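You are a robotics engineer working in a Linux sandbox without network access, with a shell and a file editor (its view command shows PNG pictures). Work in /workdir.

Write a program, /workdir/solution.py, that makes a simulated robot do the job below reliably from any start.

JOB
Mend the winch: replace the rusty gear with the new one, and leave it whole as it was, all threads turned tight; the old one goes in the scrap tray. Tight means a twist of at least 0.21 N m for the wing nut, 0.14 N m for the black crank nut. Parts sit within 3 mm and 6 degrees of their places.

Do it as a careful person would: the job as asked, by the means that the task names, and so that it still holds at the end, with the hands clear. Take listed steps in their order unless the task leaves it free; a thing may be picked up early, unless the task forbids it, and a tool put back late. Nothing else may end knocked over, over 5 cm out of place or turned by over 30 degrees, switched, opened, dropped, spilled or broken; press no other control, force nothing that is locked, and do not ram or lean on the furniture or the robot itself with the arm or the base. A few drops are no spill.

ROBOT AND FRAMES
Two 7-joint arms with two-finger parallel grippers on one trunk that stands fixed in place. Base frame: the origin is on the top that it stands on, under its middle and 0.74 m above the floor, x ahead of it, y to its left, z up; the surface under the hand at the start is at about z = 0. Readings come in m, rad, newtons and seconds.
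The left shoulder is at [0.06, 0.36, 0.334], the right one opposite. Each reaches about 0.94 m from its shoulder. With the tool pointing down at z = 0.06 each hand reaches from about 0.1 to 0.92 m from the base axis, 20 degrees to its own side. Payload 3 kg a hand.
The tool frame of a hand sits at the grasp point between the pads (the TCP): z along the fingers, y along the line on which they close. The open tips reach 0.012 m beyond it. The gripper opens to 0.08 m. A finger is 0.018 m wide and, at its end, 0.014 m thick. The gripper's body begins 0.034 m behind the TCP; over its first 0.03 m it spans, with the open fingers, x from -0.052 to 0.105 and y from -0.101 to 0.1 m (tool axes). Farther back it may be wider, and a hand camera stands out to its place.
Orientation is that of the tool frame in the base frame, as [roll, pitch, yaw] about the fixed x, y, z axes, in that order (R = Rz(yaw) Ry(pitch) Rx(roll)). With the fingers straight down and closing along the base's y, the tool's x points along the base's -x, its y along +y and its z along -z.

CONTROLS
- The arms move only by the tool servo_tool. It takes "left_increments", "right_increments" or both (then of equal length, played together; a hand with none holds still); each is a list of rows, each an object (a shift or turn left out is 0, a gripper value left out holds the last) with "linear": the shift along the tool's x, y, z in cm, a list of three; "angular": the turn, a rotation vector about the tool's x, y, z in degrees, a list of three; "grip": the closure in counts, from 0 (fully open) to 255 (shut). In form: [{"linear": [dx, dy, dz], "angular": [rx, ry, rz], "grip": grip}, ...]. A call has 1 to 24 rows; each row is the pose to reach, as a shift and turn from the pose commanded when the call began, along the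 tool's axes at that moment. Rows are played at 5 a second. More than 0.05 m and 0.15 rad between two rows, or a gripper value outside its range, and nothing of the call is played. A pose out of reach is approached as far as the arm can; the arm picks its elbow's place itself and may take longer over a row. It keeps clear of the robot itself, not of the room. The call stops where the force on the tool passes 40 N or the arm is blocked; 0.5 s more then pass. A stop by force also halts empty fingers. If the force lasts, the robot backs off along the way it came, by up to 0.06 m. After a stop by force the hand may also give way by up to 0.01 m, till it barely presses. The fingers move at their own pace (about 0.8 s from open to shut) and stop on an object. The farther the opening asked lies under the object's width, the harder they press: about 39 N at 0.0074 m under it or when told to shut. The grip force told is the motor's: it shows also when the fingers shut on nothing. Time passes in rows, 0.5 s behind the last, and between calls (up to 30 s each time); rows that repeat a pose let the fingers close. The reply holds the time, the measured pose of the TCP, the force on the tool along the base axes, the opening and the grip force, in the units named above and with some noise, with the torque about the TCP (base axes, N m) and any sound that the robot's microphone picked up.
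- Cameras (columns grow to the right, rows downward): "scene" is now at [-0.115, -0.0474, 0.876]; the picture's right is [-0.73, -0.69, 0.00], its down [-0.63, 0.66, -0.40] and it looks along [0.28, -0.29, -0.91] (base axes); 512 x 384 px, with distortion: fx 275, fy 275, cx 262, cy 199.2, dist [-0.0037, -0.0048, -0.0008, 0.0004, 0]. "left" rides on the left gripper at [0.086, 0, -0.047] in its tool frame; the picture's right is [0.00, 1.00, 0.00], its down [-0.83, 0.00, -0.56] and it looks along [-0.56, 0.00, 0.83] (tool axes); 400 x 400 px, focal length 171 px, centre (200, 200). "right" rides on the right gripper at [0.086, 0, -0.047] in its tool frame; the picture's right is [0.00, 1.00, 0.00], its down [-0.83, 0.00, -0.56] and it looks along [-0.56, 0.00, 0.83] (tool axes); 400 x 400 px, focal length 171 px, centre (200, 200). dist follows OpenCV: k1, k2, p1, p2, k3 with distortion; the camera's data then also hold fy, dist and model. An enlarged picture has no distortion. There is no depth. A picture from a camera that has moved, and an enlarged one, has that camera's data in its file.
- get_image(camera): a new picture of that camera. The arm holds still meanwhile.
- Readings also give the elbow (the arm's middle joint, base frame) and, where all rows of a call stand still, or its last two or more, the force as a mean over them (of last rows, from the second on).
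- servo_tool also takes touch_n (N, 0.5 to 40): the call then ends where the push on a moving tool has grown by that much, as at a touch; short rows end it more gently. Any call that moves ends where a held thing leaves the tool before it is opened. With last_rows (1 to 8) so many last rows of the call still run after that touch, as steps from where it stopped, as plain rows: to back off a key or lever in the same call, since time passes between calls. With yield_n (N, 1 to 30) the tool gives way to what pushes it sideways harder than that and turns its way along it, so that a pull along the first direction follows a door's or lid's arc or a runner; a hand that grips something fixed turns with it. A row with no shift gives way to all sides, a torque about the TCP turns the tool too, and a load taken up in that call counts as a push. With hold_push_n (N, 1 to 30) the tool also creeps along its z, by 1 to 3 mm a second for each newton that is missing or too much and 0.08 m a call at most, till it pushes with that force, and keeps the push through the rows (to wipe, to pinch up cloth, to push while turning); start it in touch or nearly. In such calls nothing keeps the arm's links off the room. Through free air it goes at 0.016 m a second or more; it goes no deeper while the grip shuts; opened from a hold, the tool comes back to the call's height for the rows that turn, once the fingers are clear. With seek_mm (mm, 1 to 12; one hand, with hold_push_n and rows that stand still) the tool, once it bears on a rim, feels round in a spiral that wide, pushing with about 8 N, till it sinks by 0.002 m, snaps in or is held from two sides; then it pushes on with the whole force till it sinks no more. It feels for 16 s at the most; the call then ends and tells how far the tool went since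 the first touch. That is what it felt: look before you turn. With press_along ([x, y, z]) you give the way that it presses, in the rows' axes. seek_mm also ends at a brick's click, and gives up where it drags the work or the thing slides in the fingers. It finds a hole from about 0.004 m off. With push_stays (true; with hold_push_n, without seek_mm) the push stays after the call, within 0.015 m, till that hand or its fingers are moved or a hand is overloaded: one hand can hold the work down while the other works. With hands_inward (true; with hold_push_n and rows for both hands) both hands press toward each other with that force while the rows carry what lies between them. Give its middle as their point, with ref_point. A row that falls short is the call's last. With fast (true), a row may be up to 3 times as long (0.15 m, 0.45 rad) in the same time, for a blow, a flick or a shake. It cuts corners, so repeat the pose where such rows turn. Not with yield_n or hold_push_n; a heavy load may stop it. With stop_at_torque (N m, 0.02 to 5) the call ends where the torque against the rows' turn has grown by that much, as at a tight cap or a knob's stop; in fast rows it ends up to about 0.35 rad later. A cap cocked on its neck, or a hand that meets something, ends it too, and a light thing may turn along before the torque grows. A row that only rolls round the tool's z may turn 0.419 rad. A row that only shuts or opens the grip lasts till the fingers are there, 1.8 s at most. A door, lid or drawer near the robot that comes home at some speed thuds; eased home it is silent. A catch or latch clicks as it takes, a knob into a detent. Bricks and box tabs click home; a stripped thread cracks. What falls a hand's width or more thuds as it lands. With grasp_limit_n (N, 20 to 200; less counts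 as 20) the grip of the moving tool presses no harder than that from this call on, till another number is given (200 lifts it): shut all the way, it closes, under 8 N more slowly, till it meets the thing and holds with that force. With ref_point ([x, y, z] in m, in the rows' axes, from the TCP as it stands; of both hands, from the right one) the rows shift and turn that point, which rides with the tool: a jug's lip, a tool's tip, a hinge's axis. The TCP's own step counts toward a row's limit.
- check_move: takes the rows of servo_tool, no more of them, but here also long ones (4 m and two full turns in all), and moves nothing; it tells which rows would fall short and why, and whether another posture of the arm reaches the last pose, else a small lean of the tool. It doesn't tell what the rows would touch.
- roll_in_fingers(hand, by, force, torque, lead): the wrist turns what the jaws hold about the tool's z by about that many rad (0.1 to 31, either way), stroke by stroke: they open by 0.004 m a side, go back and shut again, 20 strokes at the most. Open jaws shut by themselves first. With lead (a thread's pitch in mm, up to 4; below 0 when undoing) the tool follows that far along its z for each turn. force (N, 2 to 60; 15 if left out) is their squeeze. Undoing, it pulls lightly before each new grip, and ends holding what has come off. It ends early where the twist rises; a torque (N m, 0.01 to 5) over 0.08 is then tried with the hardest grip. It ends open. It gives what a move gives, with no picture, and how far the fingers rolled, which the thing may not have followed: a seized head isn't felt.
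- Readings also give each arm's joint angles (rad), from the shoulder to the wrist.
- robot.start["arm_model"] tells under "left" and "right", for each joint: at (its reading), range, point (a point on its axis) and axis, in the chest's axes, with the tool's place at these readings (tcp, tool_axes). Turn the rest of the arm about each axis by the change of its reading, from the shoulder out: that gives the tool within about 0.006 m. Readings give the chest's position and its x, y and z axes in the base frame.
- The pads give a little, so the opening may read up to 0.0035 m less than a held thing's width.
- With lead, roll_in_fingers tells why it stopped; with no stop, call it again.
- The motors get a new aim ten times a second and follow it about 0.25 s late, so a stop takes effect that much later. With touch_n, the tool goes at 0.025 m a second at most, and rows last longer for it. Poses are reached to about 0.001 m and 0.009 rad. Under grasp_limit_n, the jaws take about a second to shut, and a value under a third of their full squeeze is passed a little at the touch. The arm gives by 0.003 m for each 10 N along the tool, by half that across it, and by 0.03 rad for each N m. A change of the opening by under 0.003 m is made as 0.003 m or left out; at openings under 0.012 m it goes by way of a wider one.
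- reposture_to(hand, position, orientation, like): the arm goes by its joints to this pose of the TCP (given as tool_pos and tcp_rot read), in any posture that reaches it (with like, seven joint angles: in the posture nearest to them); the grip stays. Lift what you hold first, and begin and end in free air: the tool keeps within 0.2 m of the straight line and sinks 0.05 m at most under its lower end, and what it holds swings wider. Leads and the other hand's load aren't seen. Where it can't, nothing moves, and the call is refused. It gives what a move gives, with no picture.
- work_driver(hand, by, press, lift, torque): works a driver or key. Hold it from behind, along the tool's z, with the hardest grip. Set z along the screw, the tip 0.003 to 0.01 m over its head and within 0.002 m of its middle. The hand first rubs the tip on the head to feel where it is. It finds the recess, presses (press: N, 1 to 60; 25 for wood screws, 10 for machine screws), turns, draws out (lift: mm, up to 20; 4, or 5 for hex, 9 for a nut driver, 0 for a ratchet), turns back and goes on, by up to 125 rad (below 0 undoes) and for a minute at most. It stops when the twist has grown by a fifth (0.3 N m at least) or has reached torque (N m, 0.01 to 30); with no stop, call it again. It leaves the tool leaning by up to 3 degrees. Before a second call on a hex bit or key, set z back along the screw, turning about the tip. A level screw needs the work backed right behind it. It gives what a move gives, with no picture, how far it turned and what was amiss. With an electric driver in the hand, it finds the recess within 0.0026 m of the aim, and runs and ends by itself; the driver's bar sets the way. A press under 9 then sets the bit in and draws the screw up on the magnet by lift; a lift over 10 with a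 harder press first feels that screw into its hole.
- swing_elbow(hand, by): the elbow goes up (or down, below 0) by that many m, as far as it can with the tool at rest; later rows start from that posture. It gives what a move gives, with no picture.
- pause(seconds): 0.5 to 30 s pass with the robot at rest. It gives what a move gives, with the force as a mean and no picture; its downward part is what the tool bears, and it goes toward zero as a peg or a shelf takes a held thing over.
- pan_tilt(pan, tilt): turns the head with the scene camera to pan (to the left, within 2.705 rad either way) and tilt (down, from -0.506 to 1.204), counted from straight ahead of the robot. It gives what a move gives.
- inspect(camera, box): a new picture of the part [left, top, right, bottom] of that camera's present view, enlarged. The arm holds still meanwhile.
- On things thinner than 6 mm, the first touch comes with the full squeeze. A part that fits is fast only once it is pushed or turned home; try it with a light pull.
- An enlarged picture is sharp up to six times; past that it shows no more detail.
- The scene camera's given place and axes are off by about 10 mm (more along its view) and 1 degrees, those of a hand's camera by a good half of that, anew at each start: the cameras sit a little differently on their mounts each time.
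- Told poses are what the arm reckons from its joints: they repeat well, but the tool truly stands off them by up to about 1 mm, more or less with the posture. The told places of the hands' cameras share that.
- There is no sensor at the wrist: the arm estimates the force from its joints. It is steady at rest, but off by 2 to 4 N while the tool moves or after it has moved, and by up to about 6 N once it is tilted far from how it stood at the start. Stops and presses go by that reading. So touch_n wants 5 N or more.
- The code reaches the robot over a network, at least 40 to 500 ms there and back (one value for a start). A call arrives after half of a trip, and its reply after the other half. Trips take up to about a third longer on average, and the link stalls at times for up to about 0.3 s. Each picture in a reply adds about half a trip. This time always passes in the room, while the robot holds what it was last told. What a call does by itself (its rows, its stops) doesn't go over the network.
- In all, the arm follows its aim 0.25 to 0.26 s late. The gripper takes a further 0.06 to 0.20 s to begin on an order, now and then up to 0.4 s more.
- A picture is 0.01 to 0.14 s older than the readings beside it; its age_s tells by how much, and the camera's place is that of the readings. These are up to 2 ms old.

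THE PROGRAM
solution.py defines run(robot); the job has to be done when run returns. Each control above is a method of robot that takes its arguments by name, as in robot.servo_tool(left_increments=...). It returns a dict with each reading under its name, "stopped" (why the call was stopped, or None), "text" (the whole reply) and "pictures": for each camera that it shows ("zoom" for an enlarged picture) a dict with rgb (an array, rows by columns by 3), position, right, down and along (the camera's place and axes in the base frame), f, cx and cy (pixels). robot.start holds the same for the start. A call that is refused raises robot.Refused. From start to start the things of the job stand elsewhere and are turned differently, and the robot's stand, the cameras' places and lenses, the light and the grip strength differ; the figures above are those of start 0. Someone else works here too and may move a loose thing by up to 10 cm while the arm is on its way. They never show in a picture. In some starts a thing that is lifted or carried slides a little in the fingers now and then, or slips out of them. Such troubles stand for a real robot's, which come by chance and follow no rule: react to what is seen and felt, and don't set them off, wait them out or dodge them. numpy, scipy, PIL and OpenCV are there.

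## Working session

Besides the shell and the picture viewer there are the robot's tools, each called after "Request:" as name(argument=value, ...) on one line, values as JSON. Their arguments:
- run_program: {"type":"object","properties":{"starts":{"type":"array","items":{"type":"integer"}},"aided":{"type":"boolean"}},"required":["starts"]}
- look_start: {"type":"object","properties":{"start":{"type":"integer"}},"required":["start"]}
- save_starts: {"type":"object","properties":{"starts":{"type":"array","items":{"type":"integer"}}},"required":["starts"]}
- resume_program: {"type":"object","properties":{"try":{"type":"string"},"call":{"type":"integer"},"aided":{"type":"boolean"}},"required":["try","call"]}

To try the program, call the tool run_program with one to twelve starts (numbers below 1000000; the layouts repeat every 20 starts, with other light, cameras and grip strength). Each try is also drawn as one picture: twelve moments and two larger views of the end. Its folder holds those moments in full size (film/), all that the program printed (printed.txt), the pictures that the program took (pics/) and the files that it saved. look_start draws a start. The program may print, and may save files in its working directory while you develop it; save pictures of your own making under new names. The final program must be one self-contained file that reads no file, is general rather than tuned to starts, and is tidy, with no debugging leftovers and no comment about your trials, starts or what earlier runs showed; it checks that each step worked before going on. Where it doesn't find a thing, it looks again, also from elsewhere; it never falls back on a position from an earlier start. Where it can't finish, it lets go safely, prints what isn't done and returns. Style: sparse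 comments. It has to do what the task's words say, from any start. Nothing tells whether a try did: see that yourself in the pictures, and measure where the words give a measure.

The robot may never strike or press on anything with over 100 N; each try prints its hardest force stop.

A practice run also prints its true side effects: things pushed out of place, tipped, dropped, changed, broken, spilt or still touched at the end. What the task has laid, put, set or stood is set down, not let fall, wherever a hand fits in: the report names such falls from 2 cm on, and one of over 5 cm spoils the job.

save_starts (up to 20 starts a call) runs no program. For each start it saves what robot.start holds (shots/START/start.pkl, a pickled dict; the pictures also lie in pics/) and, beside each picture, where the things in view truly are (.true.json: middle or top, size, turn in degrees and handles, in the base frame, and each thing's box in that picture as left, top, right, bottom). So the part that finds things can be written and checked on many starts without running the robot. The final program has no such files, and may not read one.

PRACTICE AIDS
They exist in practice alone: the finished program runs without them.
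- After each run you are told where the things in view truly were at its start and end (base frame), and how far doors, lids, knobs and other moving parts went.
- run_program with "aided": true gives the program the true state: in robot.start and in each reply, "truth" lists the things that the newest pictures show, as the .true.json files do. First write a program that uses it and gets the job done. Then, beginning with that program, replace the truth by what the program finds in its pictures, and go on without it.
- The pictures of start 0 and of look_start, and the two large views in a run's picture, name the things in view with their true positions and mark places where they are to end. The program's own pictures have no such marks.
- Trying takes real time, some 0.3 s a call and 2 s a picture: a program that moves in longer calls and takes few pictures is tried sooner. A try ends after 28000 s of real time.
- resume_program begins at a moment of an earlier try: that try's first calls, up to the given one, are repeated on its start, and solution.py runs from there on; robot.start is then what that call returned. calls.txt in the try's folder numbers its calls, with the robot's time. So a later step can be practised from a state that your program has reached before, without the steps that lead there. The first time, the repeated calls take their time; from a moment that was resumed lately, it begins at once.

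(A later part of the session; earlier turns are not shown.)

View /tmp/m1.png

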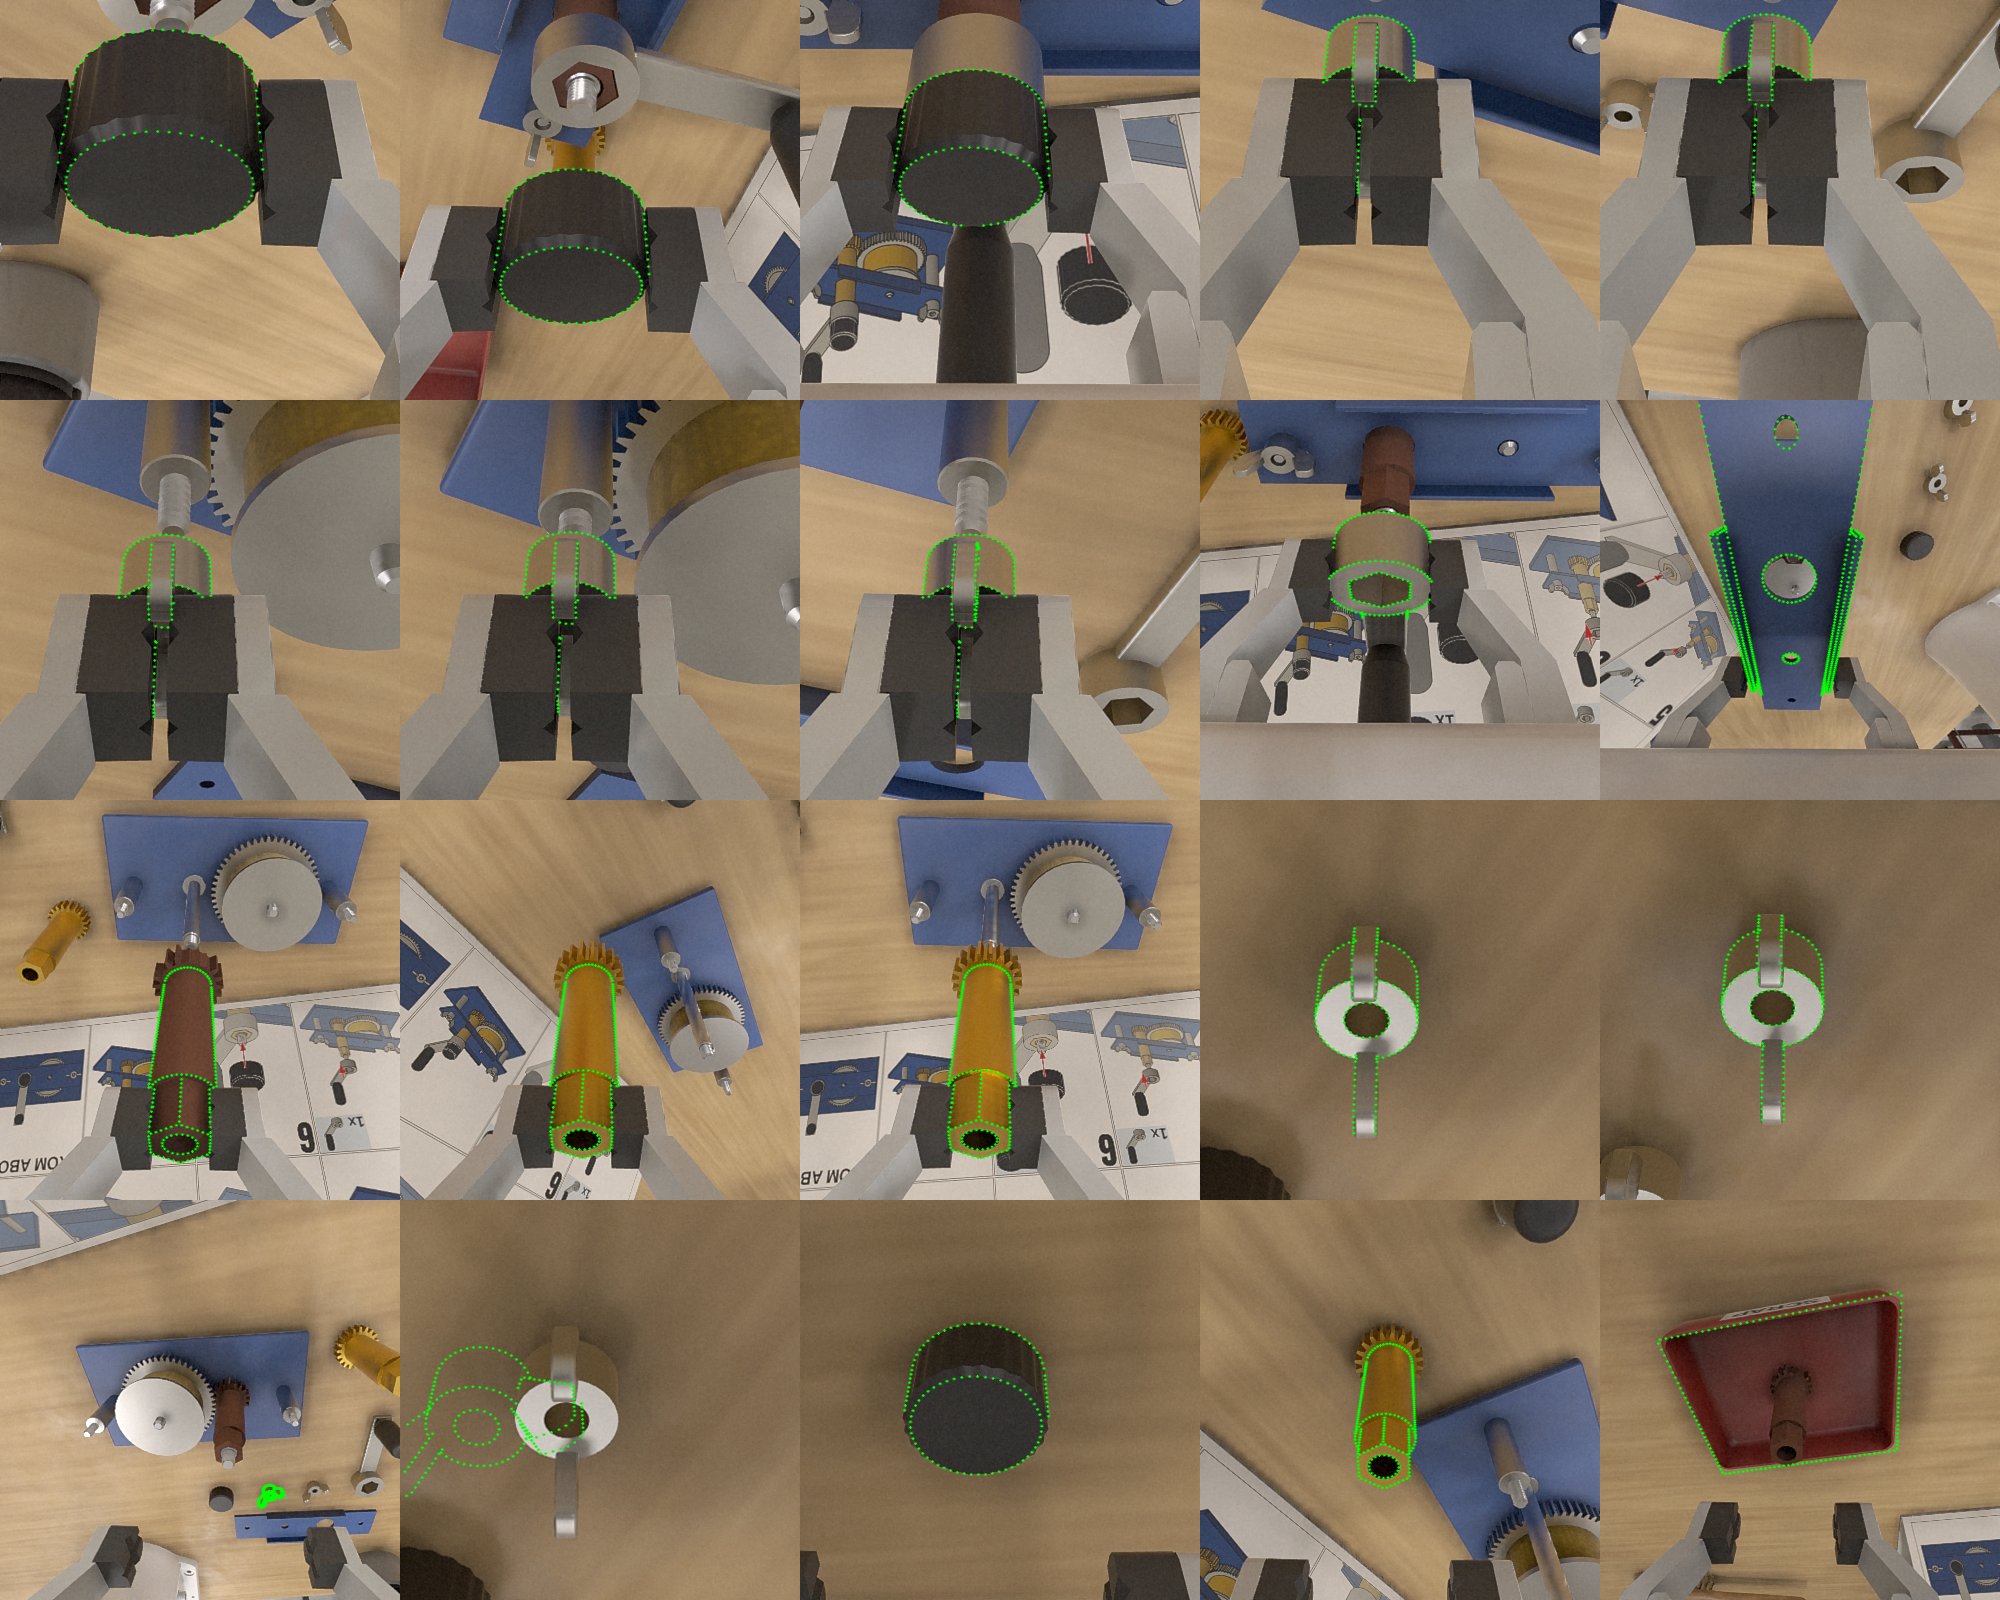

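```bash
cd /workdir; ls -la . src dev runs; cat src/10_geometry.py src/20_shapes.py
```

```text
.:
total 44
drwxr-xr-x  8 agent agent 4096 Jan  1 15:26 .
drwxr-xr-x 22 root  root  4096 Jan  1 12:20 ..
drwxr-xr-x  2 agent agent 4096 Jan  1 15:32 dev
drwxr-xr-x  2 agent agent 4096 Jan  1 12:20 pics
drwxr-xr-x 15 agent agent 4096 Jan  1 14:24 runs
drwxr-xr-x 22 agent agent 4096 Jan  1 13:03 shots
-rw-r--r--  1 agent agent 9731 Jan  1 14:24 solution.py
drwxr-xr-x  2 agent agent 4096 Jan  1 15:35 src
drwxr-xr-x  3 agent agent 4096 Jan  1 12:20 start0

dev:
total 44
drwxr-xr-x 2 agent agent 4096 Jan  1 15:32 .
drwxr-xr-x 8 agent agent 4096 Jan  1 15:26 ..
-rw-r--r-- 1 agent agent 6090 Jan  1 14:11 base.py
-rw-r--r-- 1 agent agent 4331 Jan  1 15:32 geo.py
-rw-r--r-- 1 agent agent  841 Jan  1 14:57 lay.py
-rw-r--r-- 1 agent agent  778 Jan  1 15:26 lib.py
-rw-r--r-- 1 agent agent  574 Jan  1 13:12 mont.py
-rw-r--r-- 1 agent agent 4903 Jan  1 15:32 shapes_param.py

runs:
total 60
drwxr-xr-x 15 agent agent 4096 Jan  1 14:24 .
drwxr-xr-x  8 agent agent 4096 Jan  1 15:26 ..
drwxr-xr-x  3 agent agent 4096 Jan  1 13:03 002_start1
drwxr-xr-x  4 agent agent 4096 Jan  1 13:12 003_start5
drwxr-xr-x  4 agent agent 4096 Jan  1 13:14 004_start5
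drwxr-xr-x  4 agent agent 4096 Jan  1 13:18 005_start5
drwxr-xr-x  4 agent agent 4096 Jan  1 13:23 006_start5
drwxr-xr-x  4 agent agent 4096 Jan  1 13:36 007_start5
drwxr-xr-x  4 agent agent 4096 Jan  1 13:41 008_start5
drwxr-xr-x  3 agent agent 4096 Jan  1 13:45 009_start5
drwxr-xr-x  4 agent agent 4096 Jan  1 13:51 010_start5
drwxr-xr-x  4 agent agent 4096 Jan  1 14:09 011_start5
drwxr-xr-x  4 agent agent 4096 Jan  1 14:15 012_start5
drwxr-xr-x  4 agent agent 4096 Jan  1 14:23 013_start5
drwxr-xr-x  4 agent agent 4096 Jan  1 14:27 014_start5

src:
total 44
drwxr-xr-x 2 agent agent  4096 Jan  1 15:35 .
drwxr-xr-x 8 agent agent  4096 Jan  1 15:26 ..
-rw-r--r-- 1 agent agent  5994 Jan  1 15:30 10_geometry.py
-rw-r--r-- 1 agent agent  3372 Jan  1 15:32 20_shapes.py
-rw-r--r-- 1 agent agent 10209 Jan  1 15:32 30_vision.py
-rw-r--r-- 1 agent agent  2740 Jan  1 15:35 35_colour.py
-rw-r--r-- 1 agent agent  7841 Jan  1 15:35 40_arm.py
import math

import cv2
import numpy as np
from scipy.spatial.transform import Rotation

PI = math.pi
X, Y, Z = np.eye(3)


def wrap(a, period=2 * PI):
    return (a + period / 2) % period - period / 2


def norm(v):
    return float(np.linalg.norm(v))


def unit(v):
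    return v / (np.linalg.norm(v, axis=-1, keepdims=True) + 1e-12)


def turn(vector):
    return Rotation.from_rotvec(vector).as_matrix()


def turn_vector(R):
    return Rotation.from_matrix(R).as_rotvec()


def pose(p=(0, 0, 0), R=None):
    T = np.eye(4)
    T[:3, 3] = p
    if R is not None:
        T[:3, :3] = R
    return T


def level(p, yaw=0.0):
    return pose(p, turn(yaw * Z))


def inverse(T):
    return pose(-T[:3, :3].T @ T[:3, 3], T[:3, :3].T)


def apply(T, points):
    return np.asarray(points, float) @ T[:3, :3].T + T[:3, 3]


def moved(T, shift):
    return pose(T[:3, 3] + shift, T[:3, :3])


def heading(T):
    return math.atan2(T[1, 0] - T[0, 1], T[0, 0] + T[1, 1])


def lean(T):
    return math.acos(np.clip(T[2, 2], -1, 1))


def circle(count):
    a = (np.arange(count) + 0.5) * 2 * PI / count
    return np.c_[np.cos(a), np.sin(a), np.zeros(count)]


class Shape:
    """Edge samples, round walls and convex solids of a rigid thing, in metres."""

    def __init__(self, spacing=0.002):
        self.spacing = spacing
        self.edges = np.zeros((0, 4, 3))  # point, tangent, normals of the two faces
        self.blunt = np.zeros(0, bool)  # such edges show only in the outline
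        self.walls, self.solids = [], []

    def edge(self, points, tangent, first, second):
        block = np.stack(np.broadcast_arrays(points, tangent, first, second), 1)
        self.edges = np.concatenate([self.edges, block])
        self.blunt = np.r_[self.blunt, np.zeros(len(block), bool)]
        return self

    def rounded(self):
        self.blunt[:] = True
        return self

    def line(self, a, b, first, second):
        count = max(1, int(norm(b - a) / self.spacing + 0.3))
        steps = (np.arange(count)[:, None] + 0.5) / count
        return self.edge(a + steps * (b - a), unit(b - a), first, second)

    def ring(self, x, y, radius, z, face=Z, outer=False):
        out = circle(max(12, int(2 * PI * radius / self.spacing)))
        return self.edge([x, y, z] + radius * out, np.cross(Z, out), face, out if outer else face)

    def outline(self, corners, z, face=Z):
        corners = np.c_[corners, np.full(len(corners), z)]
        for a, b in zip(corners, np.roll(corners, -1, 0)):
            self.line(a, b, face, face)
        return self

    def prism(self, corners, low, high, edges='top foot sides'):
        corners = np.c_[corners, np.zeros(len(corners))]
        nexts = np.roll(corners, -1, 0)
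        outs = unit(np.cross(nexts - corners, Z))
        for a, b, out, before in zip(corners, nexts, outs, np.roll(outs, 1, 0)):
            if 'top' in edges:
                self.line(a + high * Z, b + high * Z, Z, out)
            if 'foot' in edges:
                self.line(a + low * Z, b + low * Z, -Z, out)
            if 'sides' in edges:
                self.line(a + low * Z, a + high * Z, before, out)
        planes = np.r_[np.c_[outs, -(outs * corners).sum(1)], [[0, 0, 1, -high], [0, 0, -1, low]]]
        self.solids.append((planes, np.r_[corners + low * Z, corners + high * Z]))
        return self

    def box(self, x0, x1, y0, y1, low, high, edges='top foot sides'):
        return self.prism(np.array([[x0, y0], [x1, y0], [x1, y1], [x0, y1]]), low, high, edges)

    def cylinder(self, x, y, radius, low, high, edges='top foot sides'):
        if 'top' in edges:
            self.ring(x, y, radius, high, Z, True)
        if 'foot' in edges:
            self.ring(x, y, radius, low, -Z, True)
        if 'sides' in edges:
            self.walls.append((np.array([x, y, low]), np.array([x, y, high]), radius))
        return self.prism([x, y] + radius * circle(16)[:, :2], low, high, '')

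    def add(self, other, T=np.eye(4)):
        edges = other.edges @ T[:3, :3].T
        edges[:, 0] += T[:3, 3]
        self.edges, self.blunt = np.concatenate([self.edges, edges]), np.r_[self.blunt, other.blunt]
        self.walls += [(apply(T, a), apply(T, b), radius) for a, b, radius in other.walls]
        self.solids += [(planes @ inverse(T), apply(T, hull)) for planes, hull in other.solids]
        return self

    def corners(self):
        return np.concatenate([hull for _, hull in self.solids])

    def hides(self, points, eye):
        hidden = np.zeros(len(points), bool)
        for planes, _ in self.solids:
            start = points @ planes[:, :3].T + planes[:, 3] + 0.0003
            slope = planes[:, :3] @ eye + planes[:, 3] + 0.0003 - start
            cross = -start / np.where(abs(slope) < 1e-12, 1e-12, slope)
            enter = np.where(slope < 0, cross, 0).max(1).clip(0)
            leave = np.where(slope >= 0, cross, 1).min(1).clip(None, 1)
            hidden |= enter < leave
        return hidden

    def seen_from(self, eye):
        """Points and tangents of the edges and outlines that are visible from eye."""
        sight = unit(eye - self.edges[:, 0])
        facing = np.einsum('ni,nki->nk', sight, self.edges[:, 2:]) > 0.03
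        found = [self.edges[facing.any(1) & ~(self.blunt & facing.all(1)), :2]]
        for a, b, radius in self.walls:
            axis = unit(b - a)
            across = eye - a - axis * (axis @ (eye - a))
            if norm(across) > 2 * radius:
                c = radius / norm(across)
                count = max(1, int(norm(b - a) / self.spacing + 0.3))
                middle = a + (np.arange(count)[:, None] + 0.5) / count * (b - a) + radius * c * unit(across)
                side = radius * math.sqrt(1 - c * c) * np.cross(axis, unit(across))
                found += [np.stack(np.broadcast_arrays(middle + s * side, axis), 1) for s in (-1, 1)]
        found = np.concatenate(found)
        found = found[~self.hides(found[:, 0], eye)]
        return found[:, 0], found[:, 1]


# The winch's axes: x from the drum to the spindle, y toward the crank's handle, z up.
STUD, SPINDLE, DRUM = 0.076, 0.029, -0.025
UPRIGHT = pose(R=np.array([X, Z, -Y]).T)
SIDEWAYS = pose(R=np.array([Y, Z, X]).T)


def hexagon(flat):
    return circle(6)[:, :2] * flat / math.cos(PI / 6)


def frame_shape():
    s = Shape(0.003).box(-0.0952, 0.0952, -0.0501, 0.0501, 0.0068, 0.0092).rounded()
    s.spacing = 0.002
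    for x in (-STUD, STUD):
        s.cylinder(x, 0, 0.007, 0.009, 0.054, 'top sides').cylinder(x, 0, 0.0029, 0.054, 0.066, 'sides')
    s.cylinder(DRUM, 0, 0.041, 0.012, 0.024, '').cylinder(DRUM, 0, 0.034, 0.024, 0.0521, 'top')
    s.cylinder(SPINDLE, 0, 0.009, 0.009, 0.012, 'top').cylinder(SPINDLE, 0, 0.0044, 0.012, 0.1, 'sides')
    return s.cylinder(SPINDLE, 0, 0.004, 0.1, 0.109, 'sides')


def plate_shape():
    s = Shape().box(-0.092, 0.092, -0.023, 0.023, 0, 0.004)
    s.box(-0.0498, 0.0498, 0.0234, 0.0258, 0, 0.0116).box(-0.0498, 0.0498, -0.0258, -0.0234, 0, 0.0116)
    for x, radius in ((-STUD, 0.0033), (STUD, 0.0033), (DRUM, 0.0049), (SPINDLE, 0.0117)):
        s.ring(x, 0, radius, 0.004).ring(x, 0, radius, 0, -Z)
    return s


def gear_shape():
    s = Shape(0.0015).cylinder(0, 0, 0.0135, 0, 0.012, '').cylinder(0, 0, 0.011, 0.012, 0.0715)
    s.prism(hexagon(0.0085), 0.0715, 0.087, 'top sides')
    return s.ring(0, 0, 0.005, 0.087).ring(0, 0, 0.005, 0, -Z)


def knob_shape():
    s = Shape(0.0015).cylinder(0, 0, 0.0148, 0, 0.0148, 'foot sides')
    return s.ring(0, 0, 0.0133, 0.016).ring(0, 0, 0.004, 0, -Z)


def crank_shape():
    s = Shape(0.0015).box(-0.0089, 0.0089, 0.012, 0.085, 0.003, 0.004, 'top foot').rounded()
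    s.cylinder(0, 0, 0.0155, 0, 0.016).outline(hexagon(0.0087), 0.016).outline(hexagon(0.0087), 0, -Z)
    return s.cylinder(0, 0.075, 0.0102, 0.01, 0.046, 'sides')


def wing_shape():
    s = Shape(0.001).cylinder(0, 0, 0.0075, 0, 0.01).ring(0, 0, 0.0033, 0.01).ring(0, 0, 0.0033, 0, -Z)
    profile = np.array([[7.5, 3.3], [16, 9.3], [16.5, 17], [14.8, 18.7], [10.3, 18.8], [6.2, 10]]) / 1000
    blade = Shape(0.001).prism(profile, -0.0016, 0.0016, 'top foot')
    return s.add(blade, UPRIGHT).add(blade, level(0 * Z, PI) @ UPRIGHT)


def tray_shape():
    s = Shape(0.004).outline(np.array([[-0.075, -0.06], [0.075, -0.06], [0.075, 0.06], [-0.075, 0.06]]), 0.035)
    return s.box(-0.075, 0.075, -0.06, 0.06, 0, 0.034, '')


def finger_shape(width):
    """The clear edges of both fingers in the tool's axes; lengths in mm from the pad's face."""
    lines = (((9, 1, 10.1), (9, 13, 10.1)), ((9, 9.5, -4), (9, 9.5, 9)), ((9, 14.35, -4), (9, 14.35, 9)),
             ((-9, 1, -4.75), (-9, 7, -4.75)), ((-9, 0.25, -4.5), (-9, 0.25, 1)), ((-8, 8, -5.5), (8, 8, -5.5)),
             ((9, 15.9, -5.5), (9, 23.6, -17.5)), ((-9, 8, -5.5), (-9, 15.7, -17.5)))
    blocks = (((0.3, -4.7), (14.3, -4.7), (14.3, 10), (0.3, 10)), ((26.5, -34), (34, -34), (15.8, -5.5), (8.1, -5.5)))
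    s = Shape(0.001)
    for side in (-1, 1):
        for ends in lines:
            a, b = (np.array(ends) / 1000 + width / 2 * Y) * [1, side, 1]
            s.line(a, b, X, X)
        for corners in blocks:
            corners = (np.array(corners) / 1000 + [width / 2, 0]) * [side, 1]
            s.add(Shape().prism(corners[::side], -0.009, 0.009, ''), SIDEWAYS)
    return s.box(-0.052, 0.052, -0.1, 0.1, -0.036, -0.034, '')
```

```bash
cd /workdir; cat src/30_vision.py src/35_colour.py
```

```text
def sample(image, uv):
    """Bilinear values of image at an (n, k, 2) array of pixel places."""
    uv = (uv - 0.5).astype(np.float32)
    return cv2.remap(image, uv[..., 0], uv[..., 1], cv2.INTER_LINEAR, borderMode=cv2.BORDER_REPLICATE)


class Mount:
    """Where a hand's camera sits on its tool: as told, and the measured correction."""

    def __init__(self, told):
        self.told, self.error = told, np.zeros(6)

    def true(self):
        return self.told @ pose(self.error[:3], turn(self.error[3:]))


def camera_pose(picture):
    axes = np.c_[picture['right'], picture['down'], picture['along']]
    return pose(picture['position'], Rotation.from_matrix(axes).as_matrix())


class View:
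    """A picture with its camera; for a hand's camera also the tool's pose and its fingers."""

    def __init__(self, picture, mount=None, width=None):
        self.rgb = np.ascontiguousarray(picture['rgb'][:, :, :3])
        self.image = cv2.GaussianBlur(self.rgb.astype(np.float32), (0, 0), 0.8)
        self.size = np.array(self.rgb.shape[1::-1])
        self.f, self.centre = picture['f'], np.array([picture['cx'], picture['cy']])
        self.mount, self.told, self.fingers, self.maps = mount, camera_pose(picture), None, {}
        if mount:
            self.tool = self.told @ inverse(mount.told)
            if width is not None:
                self.fingers = finger_shape(width)

    def camera(self):
        return self.tool @ self.mount.true() if self.mount else self.told

    def project(self, points):
        c = apply(inverse(self.camera()), points)
        return self.f * c[..., :2] / np.maximum(c[..., 2:], 1e-3) + self.centre

    def on_level(self, uv, z):
        T = self.camera()
        rays = np.concatenate([(uv - self.centre) / self.f, np.ones(uv.shape[:-1] + (1,))], -1) @ T[:3, :3].T
        return T[:3, 3] + rays * ((z - T[2, 3]) / np.minimum(rays[..., 2:], -1e-3))

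    def inside(self, uv, margin=3):
        return ((uv > margin) & (uv < self.size - margin)).all(-1)

    def visible(self, shape, T, others=()):
        """Visible edge points of a shape (its own axes), with their pixels and normals."""
        eye = self.camera()[:3, 3]
        points, tangents = shape.seen_from(apply(inverse(T), eye))
        world = apply(T, points)
        uv = self.project(world)
        along = self.project(apply(T, points + 1e-4 * tangents)) - uv
        keep = self.inside(uv)
        if self.fingers and shape is not self.fingers:
            others = list(others) + [(self.fingers, self.tool)]
        for other, at in others:
            keep &= ~other.hides(apply(inverse(at), world), apply(inverse(at), eye))
        return points[keep], uv[keep], unit(along[keep])[:, ::-1] * [1, -1]

    def edges(self, uv, normals, reach):
        """The clearest edge near each pixel along its normal: offset and contrast."""
        steps = np.arange(-math.ceil(reach) - 1.5, math.ceil(reach) + 1.6, 0.5)
        line = uv[:, None] + steps[:, None] * normals[:, None]
        along = (normals[:, ::-1] * [1, -1])[:, None]
        values = sum(sample(self.image, line + k * along) for k in (-1.5, 0, 1.5)) / 3
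        slope = np.linalg.norm(values[:, 4:] - values[:, :-4], axis=2)
        steps, rows = steps[2:-2], np.arange(len(uv))
        contrast = slope / (values[:, 2:-2].mean(2) + 30)
        peak = (slope[:, 1:-1] >= slope[:, :-2]) & (slope[:, 1:-1] > slope[:, 2:])
        merit = peak * np.sqrt(contrast[:, 1:-1].clip(0, 0.5)) * np.exp(-0.7 * (steps[1:-1] / reach) ** 2)
        best = merit.argmax(1) + 1
        a, b, c = (slope[rows, best + k] for k in (-1, 0, 1))
        offset = steps[best] + (0.25 * (a - c) / np.minimum(a - 2 * b + c, -1e-6)).clip(-0.5, 0.5)
        return offset, contrast[rows, best] * peak[rows, best - 1]

    def ridges(self, radius):
        """Edge strength for eight directions of the normal, spread by radius pixels."""
        radius = max(1, round(radius))
        if radius not in self.maps:
            gx, gy = (cv2.Sobel(self.image, cv2.CV_32F, k, 1 - k) / 4 for k in (1, 0))
            light = self.image.mean(2) + 30
            slopes = [np.linalg.norm(math.cos(k * PI / 8) * gx + math.sin(k * PI / 8) * gy, axis=2) / light for k in range(8)]
            disc = cv2.getStructuringElement(cv2.MORPH_ELLIPSE, (2 * radius - 1,) * 2)
            strengths = [np.sqrt(((slopes[k] - 1.5 * slopes[k - 4] - 0.03) / 0.2).clip(0, 1)) for k in range(8)]
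            maps = np.stack([cv2.GaussianBlur(cv2.dilate(s, disc), (0, 0), 0.3 + radius / 2) for s in strengths])
            maps[:, [0, -1]] = maps[:, :, [0, -1]] = 0
            self.maps[radius] = maps
        return self.maps[radius]

    def scale(self, point):
        """Pixels a metre at that point."""
        return self.f / max(0.03, apply(inverse(self.camera()), point)[2])

    def cover(self, shape, T):
        """Mask of the pixels that the shape fills."""
        mask = np.zeros(self.rgb.shape[:2], np.uint8)
        for _, hull in shape.solids:
            corners = self.project(apply(T, hull)).clip(-5000, 5000)
            cv2.fillConvexPoly(mask, cv2.convexHull(corners.astype(np.int32)), 1)
        return mask > 0


def grid(span, step, axes=(X, Y)):
    ticks = np.arange(-round(span / step), round(span / step) + 1) * step
    return np.stack(np.meshgrid(*[ticks] * len(axes)), -1).reshape(-1, len(axes)) @ np.array(axes)


def search(views, shape, poses, shifts, step, others=()):
    """Each pose at its best shift, as (score, pose), the best first."""
    ranked = []
    for T in poses:
        total, count = np.zeros(len(shifts)), 1e-9
        for view in views:
            points, _, normals = view.visible(shape, T, others)
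            if len(points) < 10:
                continue
            few = np.linspace(0, len(points) - 1, min(len(points), 200)).astype(int)
            bins = np.round(np.arctan2(normals[few, 1], normals[few, 0]) * 8 / PI).astype(int) % 8
            back = inverse(view.camera())
            c = (apply(back @ T, points[few]) + (shifts @ back[:3, :3].T)[:, None]).astype(np.float32)
            u, v = ((view.f * c[..., k] / c[..., 2] + view.centre[k]).clip(0, view.size[k] - 1).astype(int) for k in (0, 1))
            total += view.ridges(0.7 * step * view.scale(T[:3, 3]))[bins, v, u].sum(1)
            count += len(few)
        best = total.argmax()
        ranked.append((total[best] / count, moved(T, shifts[best])))
    return sorted(ranked, key=lambda entry: -entry[0])


def edge_rows(view, shape, T, reach, others):
    """Pixel misfits of the edges, their weights, and their slopes by the pose and by the mount."""
    points, uv, normals = view.visible(shape, T, others)
    if not len(points):
        return np.zeros(0), np.zeros(0), np.zeros((0, 6)), np.zeros((0, 6))
    slack = max(1.0, view.scale(T[:3, 3]) * 0.00025)
    offset, contrast = view.edges(uv, normals, reach * slack)
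    camera, arms = view.camera(), points @ T[:3, :3].T
    c = apply(inverse(camera), arms + T[:3, 3])
    pull = view.f / c[:, 2:] * np.c_[normals, -(normals * c[:, :2]).sum(1) / c[:, 2]] / slack
    outer = pull @ camera[:3, :3].T
    trust = ((contrast - 0.03) / 0.1).clip(0, 1)
    return offset / slack, trust, np.c_[outer, np.cross(arms, outer)], -np.c_[pull, np.cross(c, pull)]


def support(views, shape, T, others=()):
    """The share of the shape's edges that the pictures show where they should be."""
    rows = [edge_rows(view, shape, T, 1.5, others) for view in views]
    hits = np.concatenate([trust * np.exp(-(miss / 1.2) ** 2) for miss, trust, _, _ in rows])
    return hits.sum() / max(len(hits), 30)


def fit(views, shape, T, spread, others=(), prior=None, axes=np.eye(3), mount=None, reaches=(5, 3, 2, 1.5, 1.5)):
    """Refines a pose on the edges; spread is its play about prior (shifts and turns along axes).
    With mount, that is corrected too, with the fingers as a second witness."""
    prior = T if prior is None else prior
    frame = np.kron(np.eye(2), axes)
    stiffness = np.zeros((12, 12))
    stiffness[:6, :6] = frame @ np.diag(np.array(spread, float) ** -2) @ frame.T
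    stiffness[6:, 6:] = np.diag(np.repeat([0.01, 0.015], 3) ** -2 if mount else np.full(6, 1e18))
    for reach in reaches:
        rows = [edge_rows(view, shape, T, reach, others) for view in views] if shape else []
        for view in views if mount else ():
            miss, trust, by_pose, by_mount = edge_rows(view, view.fingers, view.tool, reach, ())
            rows.append((miss, trust, 0 * by_pose, by_mount))
        miss, trust, by_pose, by_mount = (np.concatenate(column) for column in zip(*rows))
        slopes = np.c_[by_pose, by_mount]
        off = np.r_[T[:3, 3] - prior[:3, 3], turn_vector(T[:3, :3] @ prior[:3, :3].T), mount.error if mount else np.zeros(6)]
        step = np.zeros(12)
        for _ in range(6):
            weighted = slopes.T * (trust / (1 + ((miss - slopes @ step) / (0.35 * reach)) ** 2) ** 2 / 2)
            step = np.linalg.solve(weighted @ slopes + stiffness, weighted @ miss - stiffness @ off)
        T = pose(T[:3, 3] + step[:3], turn(step[3:6]) @ T[:3, :3])
        if mount:
            mount.error = mount.error + step[6:]
    return T


def turned(T, angles, axis=Z):
    return [pose(T[:3, 3], turn(a * axis) @ T[:3, :3]) for a in angles]


def match(views, shape, poses, shifts, step, spread, others=(), axes=np.eye(3), tries=3):
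    """The best supported pose near any of the poses, and its support."""
    fits = [fit(views, shape, T, spread, others, axes=axes) for _, T in search(views, shape, poses, shifts, step, others)[:tries]]
    return max(((T, support(views, shape, T, others)) for T in fits), key=lambda entry: entry[1])


def sight_fingers(view):
    """Corrects the mount by the fingers alone."""
    mount, axes = view.mount, view.camera()[:3, :3]
    for span, step in ((0.009, 0.0015), (0.002, 0.0005)):
        shifts = grid(span, step, axes.T * [[1.5], [1.5], [3]])
        found = search([view], view.fingers, [view.tool], shifts, 1.5 * step)[0][1]
        mount.error[:3] -= axes.T @ (found[:3, 3] - view.tool[:3, 3])
    fit([view], None, np.eye(4), np.ones(6), mount=mount)
    return support([view], view.fingers, view.tool)


def colours(view):
    """Masks of the colours that matter, judged against the bench's wood."""
    logs = np.log(view.image + 8)
    red, blue, light = logs[..., 0] - logs[..., 1], logs[..., 2] - logs[..., 1], logs.mean(2)
    woody = (abs(red - 0.2) < 0.12) & (abs(blue + 0.37) < 0.16)
    usual = [np.median(c[woody]) for c in (red, blue, light)] if woody.mean() > 0.03 else (0.2, -0.37, 4.6)
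    red, blue, light = red - usual[0], blue - usual[1], light - usual[2]
    pale = (abs(red + 0.17) < 0.12) & (blue > 0.17) & (blue < 0.56)
    return {'wood': (abs(red) < 0.08) & (abs(blue - 0.01) < 0.15),
            'blue': (red < -0.26) & (blue > 0.56),
            'gold': blue < -0.33,
            'red': (red > 0.38) & (blue > -0.15),
            'rust': (red > 0.12) & (blue > -0.05) & (light < -0.2),
            'black': (red < 0.05) & (blue > 0.1) & (blue < 0.6) & (light < -0.45),
            'steel': pale & (light > -0.45)}


def blobs(view, colour, z, least, most):
    """Patches of a colour with an area (m2) in that range: their middles at height z, and areas."""
    mask = cv2.morphologyEx(colours(view)[colour].astype(np.uint8), cv2.MORPH_CLOSE, np.ones((5, 5), np.uint8))
    _, _, stats, middles = cv2.connectedComponentsWithStats(mask)
    found = []
    for pixels, uv in zip(stats[1:, cv2.CC_STAT_AREA], middles[1:]):
        point = view.on_level(uv + 0.5, z)
        area = pixels / view.scale(point) ** 2
        if pixels > 5 and least < area < most and -0.05 < point[0] < 0.62 and abs(point[1]) < 0.8:
            found.append((point, area))
    return found


def colour_share(view, colour, shape, T):
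    mask = view.cover(shape, T)
    return colours(view)[colour][mask].sum() / max(mask.sum(), 1)


class Bench:
    """Where bare wood has been seen, from above."""
    CELL = 0.005

    def __init__(self):
        x, y = np.meshgrid(np.arange(-0.15, 0.8, self.CELL), np.arange(-0.95, 0.95, self.CELL), indexing='ij')
        self.cells = np.stack([x, y, 0 * x], -1)
        self.bare = np.zeros(x.shape, bool)

    def shows(self, view, *names):
        uv, masks = view.project(self.cells), colours(view)
        mask = np.any([masks[name] for name in names], 0).astype(np.float32)
        return (sample(mask, uv.clip(-10, 2000)) > 0.5) & view.inside(uv)

    def learn(self, view):
        self.bare |= self.shows(view, 'wood')

    def distance(self, point):
        return np.linalg.norm(self.cells[..., :2] - point[:2], axis=2)

    def room(self):
        """Each cell's distance from the nearest thing or unseen place."""
        bare = cv2.morphologyEx(self.bare.astype(np.uint8), cv2.MORPH_CLOSE, np.ones((2, 2), np.uint8))
        return cv2.distanceTransform(bare, cv2.DIST_L2, 5) * self.CELL
```

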